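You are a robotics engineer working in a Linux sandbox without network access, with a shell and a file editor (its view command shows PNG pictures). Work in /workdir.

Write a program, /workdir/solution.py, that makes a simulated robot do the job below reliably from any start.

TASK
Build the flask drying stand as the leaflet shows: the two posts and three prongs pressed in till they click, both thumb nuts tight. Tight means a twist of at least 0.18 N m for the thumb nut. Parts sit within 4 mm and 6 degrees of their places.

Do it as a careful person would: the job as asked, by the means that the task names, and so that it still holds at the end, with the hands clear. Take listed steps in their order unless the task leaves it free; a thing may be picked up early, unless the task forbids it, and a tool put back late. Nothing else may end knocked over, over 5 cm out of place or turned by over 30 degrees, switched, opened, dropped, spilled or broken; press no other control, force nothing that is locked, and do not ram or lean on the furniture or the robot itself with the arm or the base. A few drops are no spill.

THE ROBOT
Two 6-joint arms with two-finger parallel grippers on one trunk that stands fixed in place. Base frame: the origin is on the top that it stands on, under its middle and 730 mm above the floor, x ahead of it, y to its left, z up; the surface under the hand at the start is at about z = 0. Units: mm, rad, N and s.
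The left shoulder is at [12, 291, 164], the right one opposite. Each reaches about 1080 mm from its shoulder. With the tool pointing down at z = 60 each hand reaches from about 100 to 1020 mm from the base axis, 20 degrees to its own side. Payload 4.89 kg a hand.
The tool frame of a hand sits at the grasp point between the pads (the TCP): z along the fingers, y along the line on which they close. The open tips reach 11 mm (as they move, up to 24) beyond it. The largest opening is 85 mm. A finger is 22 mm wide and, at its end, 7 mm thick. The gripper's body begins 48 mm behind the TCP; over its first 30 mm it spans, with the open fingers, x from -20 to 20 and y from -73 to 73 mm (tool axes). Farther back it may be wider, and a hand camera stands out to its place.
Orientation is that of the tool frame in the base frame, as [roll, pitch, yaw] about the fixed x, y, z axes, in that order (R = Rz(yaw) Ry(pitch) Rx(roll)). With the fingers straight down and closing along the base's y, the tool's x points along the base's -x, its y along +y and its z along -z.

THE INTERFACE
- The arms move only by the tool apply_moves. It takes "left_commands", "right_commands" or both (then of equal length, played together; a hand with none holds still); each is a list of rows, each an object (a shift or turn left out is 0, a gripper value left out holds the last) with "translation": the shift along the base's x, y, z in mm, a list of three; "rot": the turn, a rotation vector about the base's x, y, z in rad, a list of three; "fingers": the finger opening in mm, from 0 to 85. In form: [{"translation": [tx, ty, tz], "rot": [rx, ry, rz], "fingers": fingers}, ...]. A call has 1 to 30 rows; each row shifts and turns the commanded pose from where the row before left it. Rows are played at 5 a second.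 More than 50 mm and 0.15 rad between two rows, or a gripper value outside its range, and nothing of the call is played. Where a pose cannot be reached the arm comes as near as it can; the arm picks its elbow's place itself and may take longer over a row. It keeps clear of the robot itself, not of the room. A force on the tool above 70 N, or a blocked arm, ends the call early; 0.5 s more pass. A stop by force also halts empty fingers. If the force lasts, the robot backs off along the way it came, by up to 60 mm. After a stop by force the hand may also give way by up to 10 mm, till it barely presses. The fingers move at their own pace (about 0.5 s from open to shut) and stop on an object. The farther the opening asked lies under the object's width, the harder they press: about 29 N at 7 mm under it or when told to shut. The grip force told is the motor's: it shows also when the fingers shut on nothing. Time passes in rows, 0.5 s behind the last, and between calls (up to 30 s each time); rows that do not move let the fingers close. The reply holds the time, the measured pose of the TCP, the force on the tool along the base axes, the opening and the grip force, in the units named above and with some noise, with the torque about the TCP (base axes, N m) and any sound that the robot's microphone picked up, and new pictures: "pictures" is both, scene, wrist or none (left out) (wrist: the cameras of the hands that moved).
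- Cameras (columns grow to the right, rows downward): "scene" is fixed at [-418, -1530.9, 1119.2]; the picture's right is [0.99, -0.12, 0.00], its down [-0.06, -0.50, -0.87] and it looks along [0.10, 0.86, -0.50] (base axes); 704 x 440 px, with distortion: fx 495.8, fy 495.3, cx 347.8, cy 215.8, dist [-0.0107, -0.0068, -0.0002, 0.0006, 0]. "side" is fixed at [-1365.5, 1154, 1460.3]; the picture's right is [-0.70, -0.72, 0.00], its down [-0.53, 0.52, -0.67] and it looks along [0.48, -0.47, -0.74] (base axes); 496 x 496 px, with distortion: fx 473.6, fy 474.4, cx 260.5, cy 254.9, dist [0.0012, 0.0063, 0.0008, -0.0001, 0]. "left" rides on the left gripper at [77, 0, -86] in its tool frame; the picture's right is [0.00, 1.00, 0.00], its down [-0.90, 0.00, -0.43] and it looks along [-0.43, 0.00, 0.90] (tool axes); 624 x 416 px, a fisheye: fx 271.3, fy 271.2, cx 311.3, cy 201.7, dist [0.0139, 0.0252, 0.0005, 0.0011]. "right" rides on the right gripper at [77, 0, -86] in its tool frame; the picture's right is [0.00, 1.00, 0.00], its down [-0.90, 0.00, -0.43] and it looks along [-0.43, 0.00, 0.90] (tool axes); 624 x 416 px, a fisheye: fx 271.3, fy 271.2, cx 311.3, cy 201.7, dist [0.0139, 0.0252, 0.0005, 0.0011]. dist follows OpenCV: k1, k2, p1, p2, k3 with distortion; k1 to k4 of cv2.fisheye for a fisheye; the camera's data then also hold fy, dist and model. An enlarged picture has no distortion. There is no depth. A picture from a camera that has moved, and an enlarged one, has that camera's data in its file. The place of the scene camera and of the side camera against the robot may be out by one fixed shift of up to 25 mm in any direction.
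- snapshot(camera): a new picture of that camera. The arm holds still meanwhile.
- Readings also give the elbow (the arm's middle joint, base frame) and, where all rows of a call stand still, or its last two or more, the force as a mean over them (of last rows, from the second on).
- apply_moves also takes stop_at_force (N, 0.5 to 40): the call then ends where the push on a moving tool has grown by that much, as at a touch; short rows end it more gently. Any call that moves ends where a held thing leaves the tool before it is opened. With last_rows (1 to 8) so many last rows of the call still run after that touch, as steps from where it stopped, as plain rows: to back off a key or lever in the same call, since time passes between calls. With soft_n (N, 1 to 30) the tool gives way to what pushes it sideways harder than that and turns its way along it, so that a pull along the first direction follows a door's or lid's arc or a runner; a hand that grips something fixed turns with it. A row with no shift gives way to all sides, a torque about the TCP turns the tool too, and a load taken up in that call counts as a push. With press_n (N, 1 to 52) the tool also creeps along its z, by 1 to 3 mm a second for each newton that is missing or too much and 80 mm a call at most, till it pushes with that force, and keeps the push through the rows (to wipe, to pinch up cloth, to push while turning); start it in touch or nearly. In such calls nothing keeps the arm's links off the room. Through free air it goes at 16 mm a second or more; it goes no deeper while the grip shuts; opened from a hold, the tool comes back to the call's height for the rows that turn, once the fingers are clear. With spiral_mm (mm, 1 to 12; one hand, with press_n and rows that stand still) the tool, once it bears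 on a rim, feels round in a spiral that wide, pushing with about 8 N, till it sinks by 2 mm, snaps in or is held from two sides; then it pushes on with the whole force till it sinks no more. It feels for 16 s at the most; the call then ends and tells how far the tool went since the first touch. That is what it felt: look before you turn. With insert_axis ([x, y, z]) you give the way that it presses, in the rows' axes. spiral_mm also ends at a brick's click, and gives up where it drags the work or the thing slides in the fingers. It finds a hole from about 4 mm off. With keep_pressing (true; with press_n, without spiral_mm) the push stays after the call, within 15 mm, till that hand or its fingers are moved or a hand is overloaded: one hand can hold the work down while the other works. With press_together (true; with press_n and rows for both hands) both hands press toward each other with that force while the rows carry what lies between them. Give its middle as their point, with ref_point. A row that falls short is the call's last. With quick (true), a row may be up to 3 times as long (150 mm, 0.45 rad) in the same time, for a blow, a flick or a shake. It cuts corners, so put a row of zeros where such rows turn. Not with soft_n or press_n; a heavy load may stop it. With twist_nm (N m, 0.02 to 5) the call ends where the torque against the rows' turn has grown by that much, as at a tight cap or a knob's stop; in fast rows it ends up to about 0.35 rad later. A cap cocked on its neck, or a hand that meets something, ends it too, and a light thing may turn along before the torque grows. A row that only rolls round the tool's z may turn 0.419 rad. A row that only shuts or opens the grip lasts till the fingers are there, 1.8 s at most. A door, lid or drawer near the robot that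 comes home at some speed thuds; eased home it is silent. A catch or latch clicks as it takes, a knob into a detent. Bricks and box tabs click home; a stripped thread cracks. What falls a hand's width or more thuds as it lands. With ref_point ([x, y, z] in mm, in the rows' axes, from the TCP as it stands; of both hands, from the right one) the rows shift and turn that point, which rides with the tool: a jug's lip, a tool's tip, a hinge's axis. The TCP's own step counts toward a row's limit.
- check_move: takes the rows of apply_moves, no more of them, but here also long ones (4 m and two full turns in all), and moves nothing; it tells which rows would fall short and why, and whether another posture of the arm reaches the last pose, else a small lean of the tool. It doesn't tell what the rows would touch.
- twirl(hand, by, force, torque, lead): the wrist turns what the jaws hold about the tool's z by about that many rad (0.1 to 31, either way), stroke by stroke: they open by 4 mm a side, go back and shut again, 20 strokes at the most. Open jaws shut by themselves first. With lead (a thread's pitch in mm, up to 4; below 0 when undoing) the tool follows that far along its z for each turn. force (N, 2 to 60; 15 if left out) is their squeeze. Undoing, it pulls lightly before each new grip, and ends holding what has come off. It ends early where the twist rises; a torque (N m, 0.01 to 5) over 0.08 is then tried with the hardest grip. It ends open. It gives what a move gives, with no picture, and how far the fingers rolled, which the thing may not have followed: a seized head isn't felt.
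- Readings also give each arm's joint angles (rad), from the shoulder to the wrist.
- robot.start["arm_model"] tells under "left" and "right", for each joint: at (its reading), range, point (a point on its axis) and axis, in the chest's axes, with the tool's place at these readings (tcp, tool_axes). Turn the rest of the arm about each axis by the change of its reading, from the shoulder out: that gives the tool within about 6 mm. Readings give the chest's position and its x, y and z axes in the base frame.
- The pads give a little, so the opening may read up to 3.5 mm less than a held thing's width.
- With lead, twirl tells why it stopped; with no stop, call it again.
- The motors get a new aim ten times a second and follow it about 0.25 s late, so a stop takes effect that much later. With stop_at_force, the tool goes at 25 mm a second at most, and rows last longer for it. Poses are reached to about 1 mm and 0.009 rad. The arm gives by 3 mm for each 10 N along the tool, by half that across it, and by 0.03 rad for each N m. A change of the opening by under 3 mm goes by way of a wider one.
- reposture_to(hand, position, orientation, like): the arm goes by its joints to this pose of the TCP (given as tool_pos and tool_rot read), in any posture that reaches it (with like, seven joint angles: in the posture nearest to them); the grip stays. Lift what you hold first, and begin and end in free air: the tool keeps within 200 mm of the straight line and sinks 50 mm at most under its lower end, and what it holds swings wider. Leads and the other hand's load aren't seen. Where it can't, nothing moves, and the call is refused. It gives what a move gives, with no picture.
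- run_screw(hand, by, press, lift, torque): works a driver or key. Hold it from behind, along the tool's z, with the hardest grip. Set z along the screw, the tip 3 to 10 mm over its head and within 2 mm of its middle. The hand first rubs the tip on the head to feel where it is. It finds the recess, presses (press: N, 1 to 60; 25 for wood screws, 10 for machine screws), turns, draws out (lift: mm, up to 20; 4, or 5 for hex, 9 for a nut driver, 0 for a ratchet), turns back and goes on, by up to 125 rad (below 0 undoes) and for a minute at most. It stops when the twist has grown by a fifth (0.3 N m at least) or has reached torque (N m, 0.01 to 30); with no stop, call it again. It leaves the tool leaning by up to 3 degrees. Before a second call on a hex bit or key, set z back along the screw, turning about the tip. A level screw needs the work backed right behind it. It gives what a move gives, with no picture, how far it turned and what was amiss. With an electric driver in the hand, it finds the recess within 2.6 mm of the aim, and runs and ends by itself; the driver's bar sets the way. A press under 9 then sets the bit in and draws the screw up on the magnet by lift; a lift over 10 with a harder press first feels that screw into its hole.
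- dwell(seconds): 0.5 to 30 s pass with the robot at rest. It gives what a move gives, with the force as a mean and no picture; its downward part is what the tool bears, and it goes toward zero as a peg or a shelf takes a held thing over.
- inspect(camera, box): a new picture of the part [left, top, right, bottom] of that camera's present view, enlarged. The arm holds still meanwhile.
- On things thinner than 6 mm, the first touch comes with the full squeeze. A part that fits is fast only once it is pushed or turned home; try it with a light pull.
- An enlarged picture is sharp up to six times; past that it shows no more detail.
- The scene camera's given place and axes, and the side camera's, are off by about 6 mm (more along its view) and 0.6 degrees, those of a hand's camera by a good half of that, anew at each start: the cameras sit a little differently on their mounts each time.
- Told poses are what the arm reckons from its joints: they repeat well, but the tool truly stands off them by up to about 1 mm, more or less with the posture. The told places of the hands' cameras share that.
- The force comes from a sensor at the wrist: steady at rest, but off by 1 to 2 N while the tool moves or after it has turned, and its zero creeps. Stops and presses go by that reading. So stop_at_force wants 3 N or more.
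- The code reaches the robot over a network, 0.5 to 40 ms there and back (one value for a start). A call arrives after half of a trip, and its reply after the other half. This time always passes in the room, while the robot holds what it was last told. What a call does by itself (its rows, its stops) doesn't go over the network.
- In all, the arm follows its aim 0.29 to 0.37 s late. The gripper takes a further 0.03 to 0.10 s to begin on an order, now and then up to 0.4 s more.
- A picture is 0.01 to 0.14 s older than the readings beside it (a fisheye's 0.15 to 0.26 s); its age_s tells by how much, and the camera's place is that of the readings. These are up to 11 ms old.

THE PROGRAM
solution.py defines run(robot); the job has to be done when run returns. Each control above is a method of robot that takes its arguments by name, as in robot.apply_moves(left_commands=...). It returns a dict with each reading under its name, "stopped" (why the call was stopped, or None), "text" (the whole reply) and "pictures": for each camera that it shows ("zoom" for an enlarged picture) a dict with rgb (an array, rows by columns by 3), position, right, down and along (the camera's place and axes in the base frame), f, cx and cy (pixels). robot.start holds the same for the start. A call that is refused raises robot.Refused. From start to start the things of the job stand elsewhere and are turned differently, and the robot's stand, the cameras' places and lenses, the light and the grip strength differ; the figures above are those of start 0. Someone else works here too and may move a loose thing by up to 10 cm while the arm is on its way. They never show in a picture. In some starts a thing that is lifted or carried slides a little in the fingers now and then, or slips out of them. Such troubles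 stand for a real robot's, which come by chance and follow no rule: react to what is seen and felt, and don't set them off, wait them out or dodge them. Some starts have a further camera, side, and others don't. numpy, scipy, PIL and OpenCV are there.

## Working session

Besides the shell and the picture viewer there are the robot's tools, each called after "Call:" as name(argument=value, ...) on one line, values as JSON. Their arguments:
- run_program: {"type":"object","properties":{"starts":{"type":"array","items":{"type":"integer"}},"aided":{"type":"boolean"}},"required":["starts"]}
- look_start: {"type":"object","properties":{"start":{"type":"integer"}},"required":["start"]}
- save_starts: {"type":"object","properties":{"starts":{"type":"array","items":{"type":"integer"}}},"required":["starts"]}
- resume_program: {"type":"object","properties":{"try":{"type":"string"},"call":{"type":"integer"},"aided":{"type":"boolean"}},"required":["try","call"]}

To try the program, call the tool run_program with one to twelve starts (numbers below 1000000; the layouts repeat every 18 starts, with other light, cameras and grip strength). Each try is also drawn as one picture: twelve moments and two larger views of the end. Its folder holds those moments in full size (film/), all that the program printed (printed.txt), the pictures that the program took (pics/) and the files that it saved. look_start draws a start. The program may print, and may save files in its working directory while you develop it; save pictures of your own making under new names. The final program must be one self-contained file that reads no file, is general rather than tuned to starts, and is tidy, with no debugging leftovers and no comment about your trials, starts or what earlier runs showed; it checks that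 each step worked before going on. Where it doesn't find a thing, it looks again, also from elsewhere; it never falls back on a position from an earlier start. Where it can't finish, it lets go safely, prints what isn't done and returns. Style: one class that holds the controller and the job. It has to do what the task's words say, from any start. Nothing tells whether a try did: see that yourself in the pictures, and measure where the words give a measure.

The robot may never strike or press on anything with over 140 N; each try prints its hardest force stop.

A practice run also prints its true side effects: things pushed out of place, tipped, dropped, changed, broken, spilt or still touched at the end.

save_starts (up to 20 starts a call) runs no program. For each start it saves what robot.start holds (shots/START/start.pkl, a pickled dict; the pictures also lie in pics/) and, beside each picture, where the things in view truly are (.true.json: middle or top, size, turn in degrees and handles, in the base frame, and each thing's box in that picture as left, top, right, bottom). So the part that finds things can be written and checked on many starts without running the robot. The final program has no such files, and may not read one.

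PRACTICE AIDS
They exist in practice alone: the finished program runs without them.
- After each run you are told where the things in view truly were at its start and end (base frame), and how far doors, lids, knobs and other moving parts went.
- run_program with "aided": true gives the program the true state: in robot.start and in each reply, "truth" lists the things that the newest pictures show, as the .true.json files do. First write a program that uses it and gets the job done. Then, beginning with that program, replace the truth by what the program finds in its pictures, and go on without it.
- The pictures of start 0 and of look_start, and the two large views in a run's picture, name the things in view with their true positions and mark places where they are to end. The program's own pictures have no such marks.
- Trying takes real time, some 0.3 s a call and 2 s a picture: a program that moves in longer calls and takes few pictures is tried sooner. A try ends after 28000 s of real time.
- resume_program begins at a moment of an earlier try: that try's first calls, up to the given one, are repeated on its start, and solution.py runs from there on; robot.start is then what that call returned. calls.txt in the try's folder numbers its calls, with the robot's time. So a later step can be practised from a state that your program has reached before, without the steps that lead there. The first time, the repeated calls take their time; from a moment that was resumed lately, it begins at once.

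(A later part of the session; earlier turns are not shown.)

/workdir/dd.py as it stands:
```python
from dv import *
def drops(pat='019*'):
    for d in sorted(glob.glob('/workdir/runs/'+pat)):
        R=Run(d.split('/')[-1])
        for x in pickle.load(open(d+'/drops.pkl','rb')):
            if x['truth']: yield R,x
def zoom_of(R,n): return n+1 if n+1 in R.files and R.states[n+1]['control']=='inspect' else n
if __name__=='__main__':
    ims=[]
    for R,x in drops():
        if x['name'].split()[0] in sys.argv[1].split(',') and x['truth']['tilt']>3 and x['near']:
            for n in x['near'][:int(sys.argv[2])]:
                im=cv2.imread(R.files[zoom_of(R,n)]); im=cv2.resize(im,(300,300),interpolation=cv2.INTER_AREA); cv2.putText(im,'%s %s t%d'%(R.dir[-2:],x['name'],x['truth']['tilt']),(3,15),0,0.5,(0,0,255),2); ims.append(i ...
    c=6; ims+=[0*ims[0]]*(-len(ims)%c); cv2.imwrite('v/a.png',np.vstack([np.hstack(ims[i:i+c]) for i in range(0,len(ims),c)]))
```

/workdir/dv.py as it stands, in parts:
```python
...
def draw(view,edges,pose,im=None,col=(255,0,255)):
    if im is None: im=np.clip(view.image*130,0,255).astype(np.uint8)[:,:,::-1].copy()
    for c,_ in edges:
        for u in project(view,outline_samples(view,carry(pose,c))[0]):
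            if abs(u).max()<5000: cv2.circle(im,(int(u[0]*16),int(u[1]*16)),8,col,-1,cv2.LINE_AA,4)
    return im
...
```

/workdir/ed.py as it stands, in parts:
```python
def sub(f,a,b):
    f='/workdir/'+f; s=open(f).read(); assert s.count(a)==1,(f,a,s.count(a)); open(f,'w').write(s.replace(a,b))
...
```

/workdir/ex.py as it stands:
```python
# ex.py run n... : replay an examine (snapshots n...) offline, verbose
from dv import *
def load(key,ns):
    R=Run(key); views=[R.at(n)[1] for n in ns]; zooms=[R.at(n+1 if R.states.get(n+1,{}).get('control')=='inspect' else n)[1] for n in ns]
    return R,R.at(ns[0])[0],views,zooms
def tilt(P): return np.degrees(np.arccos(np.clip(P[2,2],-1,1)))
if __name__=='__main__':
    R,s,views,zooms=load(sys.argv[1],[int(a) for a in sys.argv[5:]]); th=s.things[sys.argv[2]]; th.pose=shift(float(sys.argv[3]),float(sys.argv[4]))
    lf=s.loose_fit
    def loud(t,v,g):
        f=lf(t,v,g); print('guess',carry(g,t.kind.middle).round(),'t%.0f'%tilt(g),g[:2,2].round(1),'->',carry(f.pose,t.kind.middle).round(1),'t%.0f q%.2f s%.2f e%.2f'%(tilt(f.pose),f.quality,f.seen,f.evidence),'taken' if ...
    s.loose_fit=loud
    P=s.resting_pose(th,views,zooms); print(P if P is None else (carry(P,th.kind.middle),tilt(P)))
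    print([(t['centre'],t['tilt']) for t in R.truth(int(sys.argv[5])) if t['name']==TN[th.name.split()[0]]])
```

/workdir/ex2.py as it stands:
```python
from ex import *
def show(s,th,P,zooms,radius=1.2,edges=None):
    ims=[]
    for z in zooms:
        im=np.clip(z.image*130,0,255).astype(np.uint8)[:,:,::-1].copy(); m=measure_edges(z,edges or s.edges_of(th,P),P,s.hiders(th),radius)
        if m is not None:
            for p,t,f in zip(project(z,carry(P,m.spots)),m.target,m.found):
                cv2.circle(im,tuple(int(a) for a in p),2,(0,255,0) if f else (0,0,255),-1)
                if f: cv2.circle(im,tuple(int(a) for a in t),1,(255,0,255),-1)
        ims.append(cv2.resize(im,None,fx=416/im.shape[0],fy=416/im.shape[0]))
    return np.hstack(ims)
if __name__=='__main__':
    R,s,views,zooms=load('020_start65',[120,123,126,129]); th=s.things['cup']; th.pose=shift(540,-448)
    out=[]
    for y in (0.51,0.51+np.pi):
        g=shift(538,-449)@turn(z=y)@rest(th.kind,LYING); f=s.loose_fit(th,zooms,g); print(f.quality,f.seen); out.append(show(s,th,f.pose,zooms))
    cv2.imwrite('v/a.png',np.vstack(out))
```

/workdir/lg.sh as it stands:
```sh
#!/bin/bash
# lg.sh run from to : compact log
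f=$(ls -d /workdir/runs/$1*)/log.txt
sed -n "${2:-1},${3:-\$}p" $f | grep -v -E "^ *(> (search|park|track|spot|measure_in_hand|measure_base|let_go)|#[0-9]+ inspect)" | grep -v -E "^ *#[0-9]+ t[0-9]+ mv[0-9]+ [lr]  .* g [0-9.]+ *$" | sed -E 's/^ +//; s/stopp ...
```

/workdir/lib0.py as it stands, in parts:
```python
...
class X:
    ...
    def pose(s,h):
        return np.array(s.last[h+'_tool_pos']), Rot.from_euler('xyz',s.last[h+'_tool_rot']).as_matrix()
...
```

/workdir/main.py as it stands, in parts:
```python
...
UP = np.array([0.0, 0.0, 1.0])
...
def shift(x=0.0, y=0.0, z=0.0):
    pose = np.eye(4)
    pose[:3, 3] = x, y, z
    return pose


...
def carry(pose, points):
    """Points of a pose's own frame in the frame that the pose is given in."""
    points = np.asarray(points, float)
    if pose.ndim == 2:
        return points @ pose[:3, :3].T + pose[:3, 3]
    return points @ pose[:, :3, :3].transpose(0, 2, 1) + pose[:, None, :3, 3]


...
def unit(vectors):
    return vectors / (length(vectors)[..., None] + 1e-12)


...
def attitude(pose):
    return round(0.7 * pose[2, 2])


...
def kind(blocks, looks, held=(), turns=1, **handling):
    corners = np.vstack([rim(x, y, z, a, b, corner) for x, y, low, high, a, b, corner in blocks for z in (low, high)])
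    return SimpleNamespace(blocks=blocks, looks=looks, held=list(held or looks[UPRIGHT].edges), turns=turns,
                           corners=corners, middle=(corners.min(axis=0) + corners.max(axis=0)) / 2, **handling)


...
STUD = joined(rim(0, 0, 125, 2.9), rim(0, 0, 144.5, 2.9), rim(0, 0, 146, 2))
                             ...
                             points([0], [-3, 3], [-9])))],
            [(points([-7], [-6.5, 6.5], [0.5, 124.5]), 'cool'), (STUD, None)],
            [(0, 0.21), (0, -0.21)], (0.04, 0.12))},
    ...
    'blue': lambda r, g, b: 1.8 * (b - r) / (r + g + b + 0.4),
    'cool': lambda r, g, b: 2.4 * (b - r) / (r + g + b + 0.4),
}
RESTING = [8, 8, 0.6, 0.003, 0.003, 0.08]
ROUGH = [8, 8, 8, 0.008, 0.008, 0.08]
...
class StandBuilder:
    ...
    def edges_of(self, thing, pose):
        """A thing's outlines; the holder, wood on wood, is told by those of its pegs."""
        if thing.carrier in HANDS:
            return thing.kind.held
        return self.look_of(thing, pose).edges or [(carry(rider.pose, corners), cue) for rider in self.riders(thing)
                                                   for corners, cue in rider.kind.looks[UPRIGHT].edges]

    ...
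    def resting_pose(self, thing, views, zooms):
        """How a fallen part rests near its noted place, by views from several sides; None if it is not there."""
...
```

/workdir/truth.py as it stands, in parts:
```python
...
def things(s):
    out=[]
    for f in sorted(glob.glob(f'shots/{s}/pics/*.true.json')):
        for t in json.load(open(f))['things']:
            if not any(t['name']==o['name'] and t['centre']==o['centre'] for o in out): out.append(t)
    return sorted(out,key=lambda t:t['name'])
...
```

```bash
cd /workdir; cat ed.py; cp -r src src_v7; grep -n -E "install|PRINT|plan_push|< examine|plan post 2 \(" runs/025_start103/log.txt | sed -E 's/ +/ /g' | cut -c1-190 | sed -n 1,70p
```

```text
def sub(f,a,b):
    f='/workdir/'+f; s=open(f).read(); assert s.count(a)==1,(f,a,s.count(a)); open(f,'w').write(s.replace(a,b))
def between(f,a,b,new):
    f='/workdir/'+f; s=open(f).read(); assert s.count(a)==1,(f,a,s.count(a)); i=s.index(a); j=s.index(b,i) if b else len(s); open(f,'w').write(s[:i]+new+s[j:])
A,B,V,C,D,E_,F,G=['src/'+n+'.py' for n in 'a_geom b_parts b_vision c_motion d_see e_find f_plan g_job'.split()]
108:> install grid
136:< EXC install RuntimeError('a move ended early: test drop')
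137:PRINT Setback: a move ended early: test drop
140:> install grid
169: < examine True at [276.7 164.5 5.4] yaw 81.1 tilt 0.2 | TRUE d [-1.3 1.5 0.4] yaw -99.0 tilt 0 
225:> install cup
252:< EXC install RuntimeError('a move ended early: test drop')
253:PRINT Setback: a move ended early: test drop
256:> install cup
289: < examine True at [435.4 -59.5 35.2] yaw 0.7 tilt 0.1 | TRUE d [-0.6 1.5 0.2] yaw 25.0 tilt 0 
361:> install post 1
424:> install post 2
426: plan post 2 ('left', array([ 415., -189., 115.]), 'tilt 0', 'cost 0.4') 0.2s
451:< EXC install RuntimeError('a move ended early: test drop')
452:PRINT Setback: a move ended early: test drop
455:> install post 2
485: < examine False at [381.7 -29.8 73. ] yaw -115.8 tilt 0.2 | TRUE d [ 18.7 -104.8 32. ] yaw 50.0 tilt 90 
513: < examine False at [381.7 -29.8 73. ] yaw -115.8 tilt 0.2 | TRUE d [ 18.7 -104.8 32. ] yaw 50.0 tilt 90 
556: < examine False at [381.7 -29.8 73. ] yaw -115.8 tilt 0.2 | TRUE d [ 18.7 -104.8 32. ] yaw 50.0 tilt 90 
584: < examine False at [381.7 -29.8 73. ] yaw -115.8 tilt 0.2 | TRUE d [ 18.7 -104.8 32. ] yaw 50.0 tilt 90 
618: < examine False at [381.7 -29.8 73. ] yaw -115.8 tilt 0.2 | TRUE d [ 18.7 -104.8 32. ] yaw 50.0 tilt 90 
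650: < examine False at [381.7 -29.8 73. ] yaw -115.8 tilt 0.2 | TRUE d [ 18.7 -104.8 32. ] yaw 50.0 tilt 90 
680: < examine False at [381.7 -29.8 73. ] yaw -115.8 tilt 0.2 | TRUE d [ 18.7 -104.8 32. ] yaw 50.0 tilt 90 
721: < examine False at [381.7 -29.8 73. ] yaw -115.8 tilt 0.2 | TRUE d [ 18.7 -104.8 32. ] yaw 50.0 tilt 90 
751: < examine False at [381.7 -29.8 73. ] yaw -115.8 tilt 0.2 | TRUE d [ 18.7 -104.8 32. ] yaw 50.0 tilt 90 
785: < examine False at [381.7 -29.8 73. ] yaw -115.8 tilt 0.2 | TRUE d [ 18.7 -104.8 32. ] yaw 50.0 tilt 90 
827: < examine False at [381.7 -29.8 73. ] yaw -115.8 tilt 0.2 | TRUE d [ 18.7 -104.8 32. ] yaw 50.0 tilt 90 
862: < examine False at [381.7 -29.8 73. ] yaw -115.8 tilt 0.2 | TRUE d [ 18.7 -104.8 32. ] yaw 50.0 tilt 90 
864:< EXC install RuntimeError('the post 2 is nowhere to be seen')
865:PRINT Setback: the post 2 is nowhere to be seen
866:> install post 2
896: < examine False at [381.7 -29.8 73. ] yaw -115.8 tilt 0.2 | TRUE d [ 18.7 -104.8 32. ] yaw 50.0 tilt 90 
950: < examine False at [381.7 -29.8 73. ] yaw -115.8 tilt 0.2 | TRUE d [ 18.7 -104.8 32. ] yaw 50.0 tilt 90 
978: < examine False at [381.7 -29.8 73. ] yaw -115.8 tilt 0.2 | TRUE d [ 18.7 -104.8 32. ] yaw 50.0 tilt 90 
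1014: < examine False at [381.7 -29.8 73. ] yaw -115.8 tilt 0.2 | TRUE d [ 18.7 -104.8 32. ] yaw 50.0 tilt 90 
1046: < examine False at [381.7 -29.8 73. ] yaw -115.8 tilt 0.2 | TRUE d [ 18.7 -104.8 32. ] yaw 50.0 tilt 90 
1076: < examine False at [381.7 -29.8 73. ] yaw -115.8 tilt 0.2 | TRUE d [ 18.7 -104.8 32. ] yaw 50.0 tilt 90 
1106: < examine False at [381.7 -29.8 73. ] yaw -115.8 tilt 0.2 | TRUE d [ 18.7 -104.8 32. ] yaw 50.0 tilt 90 
1137: < examine False at [381.7 -29.8 73. ] yaw -115.8 tilt 0.2 | TRUE d [ 18.7 -104.8 32. ] yaw 50.0 tilt 90 
1165: < examine False at [381.7 -29.8 73. ] yaw -115.8 tilt 0.2 | TRUE d [ 18.7 -104.8 32. ] yaw 50.0 tilt 90 
1200: < examine False at [381.7 -29.8 73. ] yaw -115.8 tilt 0.2 | TRUE d [ 18.7 -104.8 32. ] yaw 50.0 tilt 90 
1228: < examine False at [381.7 -29.8 73. ] yaw -115.8 tilt 0.2 | TRUE d [ 18.7 -104.8 32. ] yaw 50.0 tilt 90 
1259: < examine False at [381.7 -29.8 73. ] yaw -115.8 tilt 0.2 | TRUE d [ 18.7 -104.8 32. ] yaw 50.0 tilt 90 
1293: < examine False at [381.7 -29.8 73. ] yaw -115.8 tilt 0.2 | TRUE d [ 18.7 -104.8 32. ] yaw 50.0 tilt 90 
1295:< EXC install RuntimeError('the post 2 is nowhere to be seen')
1296:PRINT Setback: the post 2 is nowhere to be seen
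1297:> install post 2
1327: < examine False at [381.7 -29.8 73. ] yaw -115.8 tilt 0.2 | TRUE d [ 18.7 -104.8 32. ] yaw 50.0 tilt 90 
1365: < examine False at [381.7 -29.8 73. ] yaw -115.8 tilt 0.2 | TRUE d [ 18.7 -104.8 32. ] yaw 50.0 tilt 90 
1396: < examine False at [381.7 -29.8 73. ] yaw -115.8 tilt 0.2 | TRUE d [ 18.7 -104.8 32. ] yaw 50.0 tilt 90 
1426: < examine False at [381.7 -29.8 73. ] yaw -115.8 tilt 0.2 | TRUE d [ 18.7 -104.8 32. ] yaw 50.0 tilt 90 
1454: < examine False at [381.7 -29.8 73. ] yaw -115.8 tilt 0.2 | TRUE d [ 18.7 -104.8 32. ] yaw 50.0 tilt 90 
1488: < examine False at [381.7 -29.8 73. ] yaw -115.8 tilt 0.2 | TRUE d [ 18.7 -104.8 32. ] yaw 50.0 tilt 90 
1520: < examine False at [381.7 -29.8 73. ] yaw -115.8 tilt 0.2 | TRUE d [ 18.7 -104.8 32. ] yaw 50.0 tilt 90 
1550: < examine False at [381.7 -29.8 73. ] yaw -115.8 tilt 0.2 | TRUE d [ 18.7 -104.8 32. ] yaw 50.0 tilt 90 
1591: < examine False at [381.7 -29.8 73. ] yaw -115.8 tilt 0.2 | TRUE d [ 18.7 -104.8 32. ] yaw 50.0 tilt 90 
1620: < examine False at [381.7 -29.8 73. ] yaw -115.8 tilt 0.2 | TRUE d [ 18.7 -104.8 32. ] yaw 50.0 tilt 90 
1655: < examine False at [381.7 -29.8 73. ] yaw -115.8 tilt 0.2 | TRUE d [ 18.7 -104.8 32. ] yaw 50.0 tilt 90 
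1697: < examine False at [381.7 -29.8 73. ] yaw -115.8 tilt 0.2 | TRUE d [ 18.7 -104.8 32. ] yaw 50.0 tilt 90 
1731: < examine False at [381.7 -29.8 73. ] yaw -115.8 tilt 0.2 | TRUE d [ 18.7 -104.8 32. ] yaw 50.0 tilt 90 
1733:< EXC install RuntimeError('the post 2 is nowhere to be seen')
1734:PRINT Setback: the post 2 is nowhere to be seen
1735:> install post 2
1765: < examine False at [381.7 -29.8 73. ] yaw -115.8 tilt 0.2 | TRUE d [ 18.7 -104.8 32. ] yaw 50.0 tilt 90 
1793: < examine False at [381.7 -29.8 73. ] yaw -115.8 tilt 0.2 | TRUE d [ 18.7 -104.8 32. ] yaw 50.0 tilt 90 
1836: < examine False at [381.7 -29.8 73. ] yaw -115.8 tilt 0.2 | TRUE d [ 18.7 -104.8 32. ] yaw 50.0 tilt 90 
1864: < examine False at [381.7 -29.8 73. ] yaw -115.8 tilt 0.2 | TRUE d [ 18.7 -104.8 32. ] yaw 50.0 tilt 90 
1898: < examine False at [381.7 -29.8 73. ] yaw -115.8 tilt 0.2 | TRUE d [ 18.7 -104.8 32. ] yaw 50.0 tilt 90 
1930: < examine False at [381.7 -29.8 73. ] yaw -115.8 tilt 0.2 | TRUE d [ 18.7 -104.8 32. ] yaw 50.0 tilt 90 
1960: < examine False at [381.7 -29.8 73. ] yaw -115.8 tilt 0.2 | TRUE d [ 18.7 -104.8 32. ] yaw 50.0 tilt 90 
```

```bash
cd /workdir; W=200 ./lg.sh 025_start103 455 560 | grep -E "glimpse|examine|snapshot|cand" | head -50; cat cr.py sh2.py
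```

```text
#232 snapshot left 
> glimpse post 2 330
cand post 2 (330,) [(0.94, 464.0, 24.0), (0.94, 464.0, 24.0), (0.94, 427.0, 24.0)]
cand post 2 (330,) [(0.95, 417.0, 31.0), (0.94, 425.0, 22.0), (0.94, 421.0, 29.0)]
< glimpse (array([362., 79., 31.]), 0)
> examine post 2
#235 snapshot left 
#238 snapshot left 
#241 snapshot left 
#244 snapshot left 
cand post 2 (45,) [(0.7, 326.0, 48.0), (0.7, 326.0, 48.0), (0.68, 310.0, 83.0)]
cand post 2 (45,) [(0.86, 306.0, 125.0), (0.85, 307.0, 125.0), (0.85, 307.0, 124.0)]
< examine False at [381.7 -29.8 73. ] yaw -115.8 tilt 0.2 | TRUE d [18.7 -104.8 32. ] yaw 50.0 tilt 90 
#247 snapshot left 
> glimpse post 2 330
cand post 2 (330,) [(0.95, 323.0, 95.0), (0.91, 377.0, 48.0), (0.91, 359.0, 15.0)]
cand post 2 (330,) [(0.93, 437.0, 15.0), (0.9, 307.0, 123.0), (0.89, 306.0, 124.0)]
< glimpse (array([382., 61., 22.]), 0)
> examine post 2
#250 snapshot left 
#253 snapshot left 
#256 snapshot left 
#259 snapshot left 
cand post 2 (45,) [(0.7, 361.0, 7.0), (0.7, 361.0, 7.0), (0.69, 368.0, 41.0)]
cand post 2 (45,) [(0.88, 309.0, 124.0), (0.87, 309.0, 123.0), (0.84, 306.0, 126.0)]
< examine False at [381.7 -29.8 73. ] yaw -115.8 tilt 0.2 | TRUE d [18.7 -104.8 32. ] yaw 50.0 tilt 90 
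#262 snapshot left 
> glimpse post 2 330
cand post 2 (330,) [(0.96, 342.0, 50.0), (0.96, 344.0, 75.0), (0.96, 344.0, 75.0)]
cand post 2 (330,) [(0.94, 418.0, 37.0), (0.93, 418.0, 19.0), (0.89, 315.0, 121.0)]
< glimpse None
#266 snapshot left 
> glimpse post 2
cand post 2 (None,) [(0.96, 342.0, 87.0), (0.96, 397.0, 136.0), (0.96, 342.0, 87.0)]
cand post 2 (None,) [(0.94, 418.0, 24.0), (0.94, 252.0, -526.0), (0.94, 265.0, -491.0)]
< glimpse (array([220., -645., 22.]), 0)
> examine post 2
#271 snapshot right 
#274 snapshot right 
#277 snapshot right 
#280 snapshot right 
cand post 2 (45,) [(0.58, 215.0, -621.0), (0.58, 215.0, -621.0), (0.58, 189.0, -621.0)]
cand post 2 (45,) [(0.58, 136.0, -550.0), (0.58, 137.0, -551.0), (0.58, 138.0, -547.0)]
< examine False at [381.7 -29.8 73. ] yaw -115.8 tilt 0.2 | TRUE d [18.7 -104.8 32. ] yaw 50.0 tilt 90 
#283 snapshot left 
# cr.py run:n:x:y:z ... : enlarged crops about points
from dv import *
ims=[]
for a in sys.argv[1:]:
    k,n,*c=a.split(':'); R=Run(k if '_' in k else '022_start'+k); s,v=R.at(int(n)); u=project(v,np.array(c,float))
    im=cv2.getRectSubPix(cv2.imread(R.files[int(n)]),(150,120),tuple(map(float,u))); im=cv2.resize(im,(400,320),interpolation=cv2.INTER_CUBIC); cv2.putText(im,k+':'+n,(5,20),0,0.6,(0,0,255),2); ims.append(im)
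ims+=[0*ims[0]]*(-len(ims)%4)
cv2.imwrite('v/a.png',np.vstack([np.hstack(ims[i:i+4]) for i in range(0,len(ims),4)]))
# sh2.py run n1 n2 ... : montage of pictures (zooms allowed), 312 px tall cells
from dv import *
R=Run(sys.argv[1]); ims=[]
for n in map(int,sys.argv[2:]):
    im=cv2.imread(R.files[n]); k=416/max(im.shape[0],im.shape[1]*416/624); im=cv2.resize(im,None,fx=k,fy=k,interpolation=cv2.INTER_AREA); cv2.putText(im,str(n),(5,20),0,0.7,(0,0,255),2); ims.append(im[:416,:624])
h=[np.pad(i,((0,416-i.shape[0]),(0,0),(0,0))) for i in ims]; rows=[[]]
for i in h:
    if sum(j.shape[1] for j in rows[-1])+i.shape[1]>1700: rows.append([])
    rows[-1].append(i)
rows=[np.hstack(r) for r in rows]; W=max(r.shape[1] for r in rows)
cv2.imwrite('v/a.png',np.vstack([np.pad(r,((0,0),(0,W-r.shape[1]),(0,0))) for r in rows]))
```

```bash
cd /workdir; python3 sh2.py 025_start103 232 236 239 242 245
```

```text
(no output)
```

View /workdir/v/a.png

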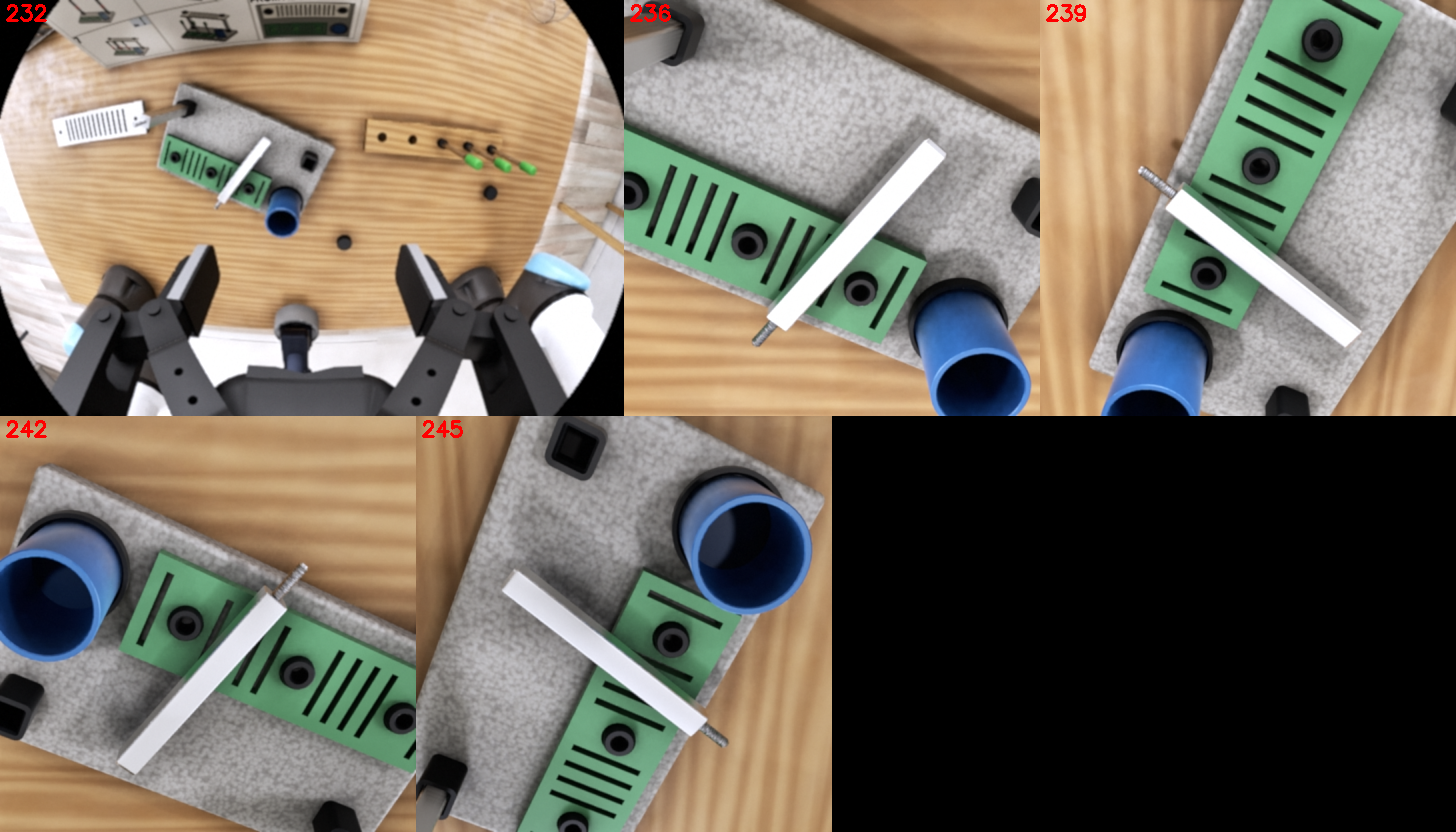

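```bash
cd /workdir; cat exs.py; echo; cat ex4.py | head -40; cat sl.py | head -30; python3 sl.py 022 023 024 2>&1 | tail -40
```

```text
# exs.py part runs kinds : regression over all logged examines (aided runs)
from ex import *
def cases(runs,kinds):
    for d in sorted(sum([glob.glob('runs/%s_*'%r) for r in runs],[])):
        L=open(d+'/log.txt').read().split('\n'); seen={}; R=None
        for i,l in enumerate(L):
            m=re.match(r' *> examine (\w+( \d)?)',l)
            if not m or m.group(1).split()[0] not in kinds: continue
            g=re.search(r'glimpse \(array\(\[(.*?)\]',L[i-1]); 
            if not g: continue
            g=np.array(eval(g.group(1))); ns=[]
            for k in L[i+1:]:
                if 'examine' in k: break
                mm=re.match(r' *#(\d+) snapshot',k)
                if mm: ns.append(int(mm.group(1)))
            if len(ns)<2: continue
            key=(m.group(1),*np.round(g[:2]/40)); seen[key]=seen.get(key,0)+1
            if seen[key]<=1: yield os.path.basename(d),m.group(1),g,ns
if __name__=='__main__':
  tot={}
  for i,(key,name,g,ns) in enumerate(cases(sys.argv[2].split(','),sys.argv[3].split(','))):
    if i%2!=int(sys.argv[1]): continue
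    R,s,views,zooms=load(key,ns); th=s.things[name]; th.pose=shift(*g[:2]); t0=time.time()
    others=[carry(s.pose_of(o),o.kind.middle) for o in s.standing() if o.kind is th.kind and o is not th and o.found]
    tr=[t for n in ns for t in (R.states[n].get('truth') or []) if t['name']==TN[name.split()[0]] and length((t['centre']-g)[:2])<50 and all(length(t['centre']-o)>6 for o in others)]
    P=s.resting_pose(th,views,zooms); c=None if P is None else carry(P,th.kind.middle)
    if key[:3]=='023': res='?'
    elif not tr: res='ok-none' if P is None else 'FALSE'
    elif P is None: res='MISS'
    else:
        tt=tr[0].get('tilt') or 0; res='ok' if length(c-tr[0]['centre'])<3.5 and min(abs(tilt(P)-tt),abs(tilt(P)+tt-180) if name in('shelf','grid') else 99)<12 else 'WRONG'
    tot[res]=tot.get(res,0)+1
    if res[:2]!='ok' or len(sys.argv)>4: print(res,key[4:],name,ns,g[:2],None if P is None else (c.round().tolist(),round(tilt(P))),tr and (tr[0]['centre'],tr[0].get('tilt')),'%.0fs'%(time.time()-t0),flush=True)
  print(tot)

from ex2 import *
from dd import drops,zoom_of
out=[]
for R,x in drops():
    tr=x['truth']
    if x['name'][:3]=='nut' and x['near'] and (tr['tilt']>170 or len(out)==3) and len(out)<5:
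        s,z=R.at(zoom_of(R,x['near'][0])); th=s.things[x['name']]; P=shift(*tr['centre'][:2],tr['centre'][2]-9)@rest(th.kind,round(np.cos(np.radians(tr['tilt']))))
        f=s.fit(th,[z],P); print(tr['tilt'],f.quality,f.seen)
        raw=np.clip(z.image*260,0,255).astype(np.uint8)[:,:,::-1]; raw=cv2.resize(raw,(416,416))
        out.append(np.vstack([raw,show(s,th,f.pose,[z],0.8)])[np.r_[100:316,516:732],100:316])
cv2.imwrite('v/a.png',cv2.resize(np.hstack(out),None,fx=1.5,fy=1.5))
import re,glob,sys
for f in sorted(sum((glob.glob('/workdir/runs/%s_*/log.txt'%r) for r in sys.argv[1:]),[])):
    L=open(f).read().split('\n'); tg=None
    for i,l in enumerate(L):
        m=re.match(r' *> grasp (\w+( \d)?)',l)
        if m: name=m.group(1); tg=None; arm=True
        m=re.match(r' *#(\d+) t(\d+) (\S+) [lr] .*?\[([-\d., ]+)\] F.* g ([\d.]+)',l)
        if m and 'name' in dir() and arm and 'stop_at_force' in l: tg=int(m.group(2)); arm=False; p0=m.group(4)
        if m and 'left the tool' in l:
            ex=next((k for k in L[i:] if re.search(r'< (examine|in_place) True',k)),'').strip()[:60]
            print(f.split('/')[-2][4:],name,'#'+m.group(1),'dt',tg and int(m.group(2))-tg,'from',p0,'at',m.group(4),ex)
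start69 cup #110 dt 4 from 464.3, 148.9, 59.6 at 463.5, 148.4, 267.6 < examine True at [462.7  43.2  24.1] yaw 118.2 tilt 90.1 | 
start72 nut 1 #346 dt 12 from 401.8, -128.3, 28.1 at 323.5, -221.8, 215.6 < examine True at [180.2  38.5   9.1] yaw 179.4 tilt 180.0 |
start72 nut 1 #445 dt 7 from 239.6, -156.5, 27.7 at 214.9, -94.2, 340.0 < examine True at [ 125.3 -257.8    9.2] yaw -177.7 tilt 180
start72 prong 3 #1815 dt 16 from 473.6, -429.7, 29.9 at 211.7, 146.8, 341.0 < examine True at [236.1 131.4   7.4] yaw 108.2 tilt 90.1 | 
start73 post 1 #202 dt 5 from 422.8, -124.9, 116.2 at 421.7, -124.0, 318.6 < in_place True at [ 424.  -121.7   78. ] yaw -75.9 tilt 0.0
start78 grid #79 dt 6 from 168.5, 276.4, 23.2 at 180.8, 260.0, 230.4 < examine True at [178.4 259.6   5.2] yaw 108.8 tilt 0.1
start78 cup #139 dt 4 from 327.3, -346.6, 59.5 at 327.2, -346.8, 266.1 < examine True at [ 327.9 -348.    35. ] yaw -0.7 tilt 0.1
start78 nut 2 #376 dt 7 from 225.4, -173.1, 26.6 at 355.4, -10.2, 235.3 < examine True at [ 291.5 -180.8   14.1] yaw -83.4 tilt 90.0
start81 grid #83 dt 6 from 269.0, 402.0, 22.9 at 269.1, 402.1, 232.1 < examine True at [280.8 423.7   5.2] yaw 60.7 tilt 0.2
start84 shelf #260 dt 8 from 263.6, 364.2, 23.3 at 257.5, 86.6, 232.3 < examine True at [365.8 101.7   5.1] yaw 93.5 tilt 0.1
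start84 nut 1 #354 dt 6 from 161.2, -287.7, 26.2 at 256.6, -151.5, 280.4 < examine True at [213.7 -93.8   9.2] yaw 178.5 tilt 180.0
start86 cup #100 dt 7 from 555.4, -180.5, 60.2 at 382.5, -58.4, 271.4 < examine True at [ 563.2 -210.1   24. ] yaw 123.1 tilt 90.1
start89 grid #83 dt 9 from 268.7, 380.8, 23.2 at 352.1, 118.2, 157.6 < examine True at [414.3 162.8   5.5] yaw 143.5 tilt 0.1
start89 shelf #261 dt 8 from 530.9, 321.6, 22.2 at 330.9, 92.3, 232.5 < examine True at [336.8  78.3  37.5] yaw -29.6 tilt 15.6
start84 grid #122 dt 4 from -57.1, 258.5, 22.8 at -56.6, 258.2, 232.0 < examine True at [-57.5 259.    5.2] yaw 125.4 tilt 0.1
start89 shelf #204 dt 4 from 530.5, 321.5, 23.0 at 530.4, 321.4, 52.4 < examine True at [530.1 323.    5.1] yaw 15.0 tilt 0.1
start89 shelf #233 dt 7 from 530.2, 322.7, 23.3 at 386.6, 127.4, 233.8 < examine True at [418.7 172.3   5. ] yaw 142.1 tilt 0.0
start91 grid #70 dt 6 from 132.4, 229.6, 22.8 at 318.5, 128.7, 230.8 < examine True at [339.5 123.7  40. ] yaw -95.0 tilt 23.1
start91 grid #109 dt 12 from 347.5, 123.5, 59.5 at 319.4, 128.6, 66.8 < in_place True at [318.9 127.9  29.1] yaw -95.0 tilt 0.2
```

```bash
cd /workdir; cat ex.py; cat > t3.py <<'E'
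from ex import *
R,s,views,zooms=load('025_start103',[235,238,241,244]); th=s.things['post 2']; th.pose=shift(362,79)
print([ (t['centre'],t['yaw'],t.get('tilt')) for t in R.states[235]['truth'] if t['name']=='square post'])
lf=s.loose_fit
def spy(thing,v,g):
    f=lf(thing,v,g); print(carry(g,th.kind.middle).round(),attitude(g),g[:3,2],'->',carry(f.pose,th.kind.middle).round(),f.pose[:3,2],'q %.2f seen %.2f strain %.1f ev %.2f'%(f.quality,f.seen,f.strain,f.evidence)); return f
s.loose_fit=spy
print(s.resting_pose(th,views,zooms))
E
python3 t3.py
```

```text
# ex.py run n... : replay an examine (snapshots n...) offline, verbose
from dv import *
def load(key,ns):
    R=Run(key); views=[R.at(n)[1] for n in ns]; zooms=[R.at(n+1 if R.states.get(n+1,{}).get('control')=='inspect' else n)[1] for n in ns]
    return R,R.at(ns[0])[0],views,zooms
def tilt(P): return np.degrees(np.arccos(np.clip(P[2,2],-1,1)))
if __name__=='__main__':
    R,s,views,zooms=load(sys.argv[1],[int(a) for a in sys.argv[5:]]); th=s.things[sys.argv[2]]; th.pose=shift(float(sys.argv[3]),float(sys.argv[4]))
    lf=s.loose_fit
    def loud(t,v,g):
        f=lf(t,v,g); print('guess',carry(g,t.kind.middle).round(),'t%.0f'%tilt(g),g[:2,2].round(1),'->',carry(f.pose,t.kind.middle).round(1),'t%.0f q%.2f s%.2f e%.2f'%(tilt(f.pose),f.quality,f.seen,f.evidence),'taken' if s.taken(t,f.pose) else ''); return f
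    s.loose_fit=loud
    P=s.resting_pose(th,views,zooms); print(P if P is None else (carry(P,th.kind.middle),tilt(P)))
    print([(t['centre'],t['tilt']) for t in R.truth(int(sys.argv[5])) if t['name']==TN[th.name.split()[0]]])
[([469.0, 150.0, 97.0], -115.0, 0), ([363.0, 75.0, 41.0], 50.0, 90)]
[349.  38.  72.] 1 [0.21 0.21 0.96] -> [347.  40.  72.] [0.24 0.14 0.96] q 0.15 seen 0.96 strain 0.4 ev -0.92
[349.  38.  72.] 1 [0.21 0.21 0.96] -> [347.  42.  72.] [0.23 0.12 0.97] q 0.14 seen 0.96 strain 0.3 ev -0.94
[349.  62.  72.] 1 [ 0.2  -0.22  0.96] -> [346.  67.  70.] [ 0.23 -0.24  0.94] q 0.12 seen 0.98 strain 0.1 ev -0.98
[349.  62.  72.] 1 [ 0.2  -0.22  0.96] -> [346.  67.  70.] [ 0.23 -0.25  0.94] q 0.12 seen 0.98 strain 0.1 ev -0.99
[362.  77.  45.] 0 [ 0.76 -0.65  0.  ] -> [363.  77.  42.] [ 0.76 -0.65 -0.1 ] q 0.18 seen 1.00 strain 0.2 ev -0.88
[362.  77.  45.] 0 [-0.76  0.65  0.  ] -> [363.  76.  45.] [-0.76  0.65 -0.04] q 0.36 seen 1.00 strain 0.4 ev -0.53
[379.  63.  34.] 0 [-0.74  0.64  0.21] -> [382.  59.  35.] [-0.77  0.6   0.19] q 0.15 seen 1.00 strain 0.0 ev -0.95
[379.  63.  34.] 0 [ 0.74 -0.64  0.21] -> [382.  64.  35.] [ 0.72 -0.66  0.22] q 0.15 seen 0.85 strain 0.3 ev -0.81
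[384.  59.  45.] 0 [-0.76  0.65  0.  ] -> [383.  63.  49.] [-0.77  0.64  0.05] q 0.12 seen 1.00 strain 0.0 ev -1.00
[384.  59.  45.] 0 [ 0.76 -0.65  0.  ] -> [379.  62.  45.] [ 0.76 -0.65  0.03] q 0.15 seen 1.00 strain 0.1 ev -0.95
[359.  78.  46.] 0 [ 0.74 -0.64  0.21] -> [359.  77.  47.] [ 0.77 -0.61  0.19] q 0.21 seen 1.00 strain 0.0 ev -0.83
[359.  78.  46.] 0 [-0.74  0.64  0.21] -> [362.  75.  40.] [-0.74  0.67  0.09] q 0.22 seen 1.00 strain 0.3 ev -0.81
[363.  76.  45.] 0 [-0.76  0.65 -0.04] -> [363.  76.  46.] [-0.76  0.65 -0.05] q 0.36 seen 1.00 strain 0.4 ev -0.53
[362.  75.  40.] 0 [-0.74  0.67  0.09] -> [363.  75.  41.] [-0.75  0.66  0.02] q 0.36 seen 1.00 strain 0.5 ev -0.53
[359.  77.  47.] 0 [ 0.77 -0.61  0.19] -> [356.  80.  47.] [ 0.77 -0.61  0.18] q 0.20 seen 1.00 strain 0.1 ev -0.85
None
```

```bash
cd /workdir; ls -d runs/0{18,19,20,21,22,25}* | sed 's/_.*//' | uniq -c; (python3 exs.py 0 019,020,021,022,025 post > /tmp/p0.txt 2>&1 & python3 exs.py 1 019,020,021,022,025 post > /tmp/p1.txt 2>&1; wait); cat /tmp/p0.txt /tmp/p1.txt | cut -c1-200
```

```text
      4 runs/018
      8 runs/019
     12 runs/020
     12 runs/021
     12 runs/022
     12 runs/025
MISS start58 post 1 [133, 136, 139, 142] [ 424. -228.] None ([411.0, -191.0, 81.0], 19) 2s
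FALSE start71 post 2 [395, 398, 401, 404] [578. 450.] ([633.0, 403.0, 110.0], 15) [] 3s
MISS start103 post 2 [235, 238, 241, 244] [362.  79.] None ([363.0, 75.0, 41.0], 90) 4s
MISS start103 post 2 [861, 864, 867, 870] [359.  51.] None ([363.0, 75.0, 41.0], 90) 4s
{'MISS': 3, 'ok-none': 73, 'ok': 12, 'FALSE': 1}
MISS start67 post 1 [159, 162, 165, 168] [445. -33.] None ([410.0, -63.0, 29.0], 72) 5s
WRONG start69 post 2 [314, 317, 320, 323] [ 431. -131.] ([417.0, -128.0, 78.0], 14) ([430.0, -128.0, 78.0], 0) 3s
MISS start71 post 2 [450, 453, 456, 459] [272.  32.] None ([286.0, 50.0, 97.0], 0) 3s
WRONG start75 post 2 [287, 290, 293, 296] [ 482. -103.] ([482.0, -93.0, 17.0], 78) ([482.0, -92.0, 18.0], 102) 5s
WRONG start75 post 2 [399, 402, 405, 408] [476. -90.] ([481.0, -103.0, 19.0], 102) ([481.0, -92.0, 18.0], 102) 4s
FALSE start76 post 1 [213, 216, 219, 222] [332. -67.] ([280.0, -119.0, 73.0], 0) [] 3s
MISS start77 post 1 [408, 411, 414, 417] [375.  29.] None ([342.0, 33.0, 31.0], 90) 4s
MISS start103 post 2 [250, 253, 256, 259] [382.  61.] None ([363.0, 75.0, 41.0], 90) 4s
MISS start103 post 2 [722, 725, 728, 731] [329.  48.] None ([363.0, 75.0, 41.0], 90) 4s
MISS start103 post 2 [931, 934, 937, 940] [382.  58.] None ([363.0, 75.0, 41.0], 90) 4s
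WRONG start106 post 1 [148, 151, 154, 160] [138. 112.] ([140.0, 95.0, 22.0], 78) ([139.0, 117.0, 18.0], 102) 4s
WRONG start110 post 2 [385, 388, 391, 394] [ 369. -336.] ([324.0, -342.0, 7.0], 90) ([363.0, -361.0, 7.0], 90) 4s
{'ok-none': 67, 'MISS': 6, 'ok': 10, 'WRONG': 5, 'FALSE': 1}
```

```bash
cd /workdir; python3 - <<'E'
from ed import *
sub(V,"""    'cool': lambda r, g, b: 2.4 * (b - r) / (r + g + b + 0.4),
""","""    'cool': lambda r, g, b: 2.4 * (b - r) / (r + g + b + 0.4),
    'steel': lambda r, g, b: 2.4 * (b - np.maximum(r, g)) / (r + g + b + 0.4) + 0.3 * np.minimum(r, b),
""")
sub(B,"[0.5, 124.5]), 'cool'), (STUD, None)]","[0.5, 124.5]), 'steel'), (STUD, None)]")
E
(python3 exs.py 0 019,020,021,022,025 post > /tmp/p0.txt 2>&1 & sleep 2; python3 exs.py 1 019,020,021,022,025 post > /tmp/p1.txt 2>&1; wait); cat /tmp/p0.txt /tmp/p1.txt | cut -c1-200
```

```text
MISS start58 post 1 [133, 136, 139, 142] [ 424. -228.] None ([411.0, -191.0, 81.0], 19) 2s
FALSE start71 post 2 [395, 398, 401, 404] [578. 450.] ([633.0, 403.0, 110.0], 15) [] 3s
{'MISS': 1, 'ok-none': 73, 'ok': 14, 'FALSE': 1}
WRONG start69 post 2 [314, 317, 320, 323] [ 431. -131.] ([417.0, -128.0, 78.0], 14) ([430.0, -128.0, 78.0], 0) 3s
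MISS start71 post 2 [450, 453, 456, 459] [272.  32.] None ([286.0, 50.0, 97.0], 0) 3s
WRONG start75 post 2 [287, 290, 293, 296] [ 482. -103.] ([480.0, -112.0, 21.0], 78) ([482.0, -92.0, 18.0], 102) 4s
WRONG start75 post 2 [399, 402, 405, 408] [476. -90.] ([481.0, -103.0, 19.0], 102) ([481.0, -92.0, 18.0], 102) 4s
FALSE start76 post 1 [213, 216, 219, 222] [332. -67.] ([280.0, -119.0, 73.0], 0) [] 3s
WRONG start77 post 1 [408, 411, 414, 417] [375.  29.] ([330.0, 16.0, 31.0], 90) ([342.0, 33.0, 31.0], 90) 5s
FALSE start77 post 1 [538, 541, 544, 547] [355. -39.] ([314.0, -6.0, 31.0], 90) [] 4s
FALSE start103 post 2 [358, 361, 364, 367] [429.  22.] ([379.0, 63.0, 42.0], 90) [] 5s
FALSE start103 post 2 [1039, 1042, 1045, 1048] [425.  17.] ([379.0, 63.0, 42.0], 89) [] 4s
WRONG start106 post 1 [148, 151, 154, 160] [138. 112.] ([140.0, 95.0, 22.0], 78) ([139.0, 117.0, 18.0], 102) 4s
{'ok-none': 64, 'ok': 15, 'WRONG': 5, 'MISS': 1, 'FALSE': 4}
```

```bash
cd /workdir; for a in "022_start75 482 -103 287 290 293 296:post 2" "022_start77 375 29 408 411 414 417:post 1" "025_start106 138 112 148 151 154 160:post 1" "025_start103 429 22 358 361 364 367:post 2"; do set -- ${a%%:*}; k=$1; shift; echo == $k; python3 ex.py $k "${a##*:}" "$@" | grep -v "t[0-9] \|t1[0-9] " ; done 2>&1 | cut -c1-150
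```

```text
== 022_start75
guess [ 480. -106.    7.] t90 [0.1 1. ] -> [ 480.5 -109.2   20.3] t102 q0.50 s1.00 e-0.25 
guess [ 480. -106.    7.] t90 [-0.1 -1. ] -> [ 480.3 -112.4   21.1] t78 q0.56 s1.00 e-0.13 
guess [ 480. -119.   19.] t90 [0.1 1. ] -> [ 480.3 -112.5   21. ] t102 q0.48 s1.00 e-0.29 
guess [ 480. -119.   19.] t90 [-0.1 -1. ] -> [ 480.3 -112.6   21.6] t78 q0.54 s1.00 e-0.18 
guess [ 480. -116.   18.] t102 [0.1 1. ] -> [ 480.3 -112.4   21. ] t102 q0.48 s1.00 e-0.29 
guess [ 480. -116.   18.] t102 [-0.1 -1. ] -> [ 480.3 -112.6   21.6] t78 q0.55 s1.00 e-0.17 
guess [482. -92.  22.] t78 [-0.1 -1. ] -> [481.9 -92.9  17.3] t78 q0.56 s1.00 e-0.14 
guess [482. -92.  22.] t78 [0.1 1. ] -> [482.2 -91.9  18.6] t100 q0.51 s1.00 e-0.23 
guess [ 480. -112.   21.] t78 [-0.1 -1. ] -> [ 480.3 -112.5   21.5] t78 q0.56 s1.00 e-0.14 
guess [482. -93.  17.] t78 [-0.1 -1. ] -> [481.9 -92.9  17.2] t78 q0.56 s1.00 e-0.14 
guess [ 480. -113.   22.] t78 [-0.1 -1. ] -> [ 480.3 -112.5   21.5] t78 q0.56 s1.00 e-0.14 
(array([ 480.27, -112.39,   21.06]), np.float64(78.20444427616019))
[([482.0, -92.0, 18.0], 102), ([474.0, -205.0, 78.0], 0)]
== 022_start77
guess [338.  28.  31.] t90 [0.6 0.8] -> [338.1  27.1  30.6] t90 q0.63 s1.00 e0.02 
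guess [338.  28.  31.] t90 [-0.6 -0.8] -> [341.9  32.7  31.1] t90 q0.52 s1.00 e-0.21 
guess [340.  27.  42.] t102 [0.5 0.8] -> [337.1  26.3  30.5] t91 q0.64 s1.00 e0.04 
guess [340.  27.  42.] t102 [-0.5 -0.8] -> [342.9  32.   33.5] t86 q0.44 s1.00 e-0.37 
guess [359.  56.  31.] t90 [-0.6 -0.8] -> [356.6  53.9  30.2] t92 q0.32 s1.00 e-0.62 
guess [359.  56.  31.] t90 [0.6 0.8] -> [359.5  57.4  30.6] t90 q0.41 s1.00 e-0.42 
guess [331.  16.  34.] t78 [0.6 0.8] -> [330.5  14.8  32.7] t86 q0.46 s1.00 e-0.32 
guess [331.  16.  34.] t78 [-0.6 -0.8] -> [329.4  15.2  30.9] t90 q0.65 s0.85 e0.03 
guess [329.  15.  31.] t90 [-0.6 -0.8] -> [329.7  15.6  30.5] t90 q0.71 s0.83 e0.14 
guess [337.  26.  30.] t91 [0.6 0.8] -> [334.7  22.4  30.6] t90 q0.54 s1.00 e-0.16 
guess [338.  27.  31.] t90 [0.6 0.8] -> [336.7  25.   30.6] t90 q0.59 s1.00 e-0.06 
(array([329.69,  15.56,  30.91]), np.float64(89.99014064851433))
[([342.0, 33.0, 31.0], 90), ([323.0, -185.0, 78.0], 0)]
== 025_start106
guess [141. 100.  18.] t102 [-0.1  1. ] -> [140.4  95.4  22.1] t102 q0.44 s1.00 e-0.40 
guess [141. 100.  18.] t102 [ 0.1 -1. ] -> [140.4  95.4  21.7] t78 q0.59 s1.00 e-0.10 
guess [141. 104.   7.] t90 [-0.1  1. ] -> [140.2  99.9  20.9] t102 q0.49 s1.00 e-0.29 
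guess [141. 104.   7.] t90 [ 0.1 -1. ] -> [139.8 108.8  19.1] t78 q0.45 s1.00 e-0.39 
guess [139. 117.  22.] t78 [ 0. -1.] -> [139.4 117.8  17.9] t78 q0.40 s1.00 e-0.48 
guess [139. 117.  22.] t78 [-0.  1.] -> [140.4 117.4  21.9] t95 q0.42 s1.00 e-0.43 
guess [141.  95.  30.] t102 [-0.1  1. ] -> [140.4  95.5  22.4] t102 q0.45 s1.00 e-0.39 
guess [141.  95.  30.] t102 [ 0.1 -1. ] -> [140.4  95.4  21.9] t78 q0.59 s1.00 e-0.11 
guess [140.  95.  22.] t78 [ 0. -1.] -> [140.4  95.4  21.8] t78 q0.59 s1.00 e-0.11 
guess [140.  95.  22.] t78 [ 0. -1.] -> [140.4  95.4  21.8] t78 q0.59 s1.00 e-0.11 
guess [140. 100.  21.] t102 [-0.  1.] -> [140.4  95.4  22.1] t102 q0.44 s1.00 e-0.40 
(array([140.42,  95.42,  21.73]), np.float64(78.18248057269163))
[([139.0, 117.0, 18.0], 102), ([420.0, -309.0, 78.0], 0)]
== 025_start103
guess [386.  57.  45.] t90 [-0.8  0.6] -> [385.2  57.9  39.8] t94 q0.37 s0.95 e-0.47 
guess [386.  57.  45.] t90 [ 0.8 -0.6] -> [385.5  57.6  40.7] t90 q0.51 s0.99 e-0.25 
guess [385.  59.  34.] t78 [-0.7  0.6] -> [385.7  57.9  39.9] t91 q0.36 s0.98 e-0.53 
guess [385.  59.  34.] t78 [ 0.7 -0.6] -> [380.2  62.3  40.7] t90 q0.54 s0.97 e-0.17 
guess [386.  59.  46.] t78 [-0.7  0.6] -> [385.6  58.9  42.6] t86 q0.33 s0.97 e-0.56 
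guess [386.  59.  46.] t78 [ 0.7 -0.6] -> [381.9  60.8  40.8] t90 q0.52 s0.98 e-0.22 
guess [404.  41.  34.] t78 [-0.7  0.7] -> [402.8  42.9  39.7] t83 q0.28 s1.00 e-0.69 
guess [404.  41.  34.] t78 [ 0.7 -0.7] -> [402.5  43.1  40.4] t90 q0.34 s1.00 e-0.57 
guess [380.  62.  41.] t90 [ 0.8 -0.7] -> [379.4  62.9  41.5] t90 q0.57 s0.97 e-0.14 
guess [382.  61.  41.] t90 [ 0.8 -0.7] -> [379.8  62.6  41. ] t90 q0.54 s0.97 e-0.18 
guess [385.  58.  41.] t90 [ 0.8 -0.7] -> [385.6  57.6  40.6] t90 q0.50 s0.99 e-0.27 
(array([379.4 ,  62.95,  41.51]), np.float64(89.70822783972088))
[([469.0, 150.0, 97.0], 0), ([363.0, 75.0, 41.0], 90)]
```

```bash
cd /workdir; cat > t4.py <<'E'
from ex import *
rows=[]
for key,name,ns,c,ax in (('022_start75','post 2',[287,290,293,296],(482,-92,18),(0.09,0.97,-0.21)),('025_start106','post 1',[148,151,154,160],(139,117,18),(-0.06,0.97,-0.21)),('022_start77','post 1',[408,411,414,417],(342,33,31),(0.58,0.81,0))):
    R,s,views,zooms=load(key,ns); th=s.things[name]
    z=unit(np.array(ax,float)); x=unit(-UP+z[2]*z); P=np.eye(4); P[:3,:3]=np.c_[x,np.cross(z,x),z]; P[:3,3]=c-73*z
    ims=[cv2.resize(draw(v,s.edges_of(th,P),P),(416,416)) for v in zooms]; rows.append(np.hstack(ims))
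cv2.imwrite('v/a.png',np.vstack(rows))
E
python3 t4.py
```

```text
(no output)
```

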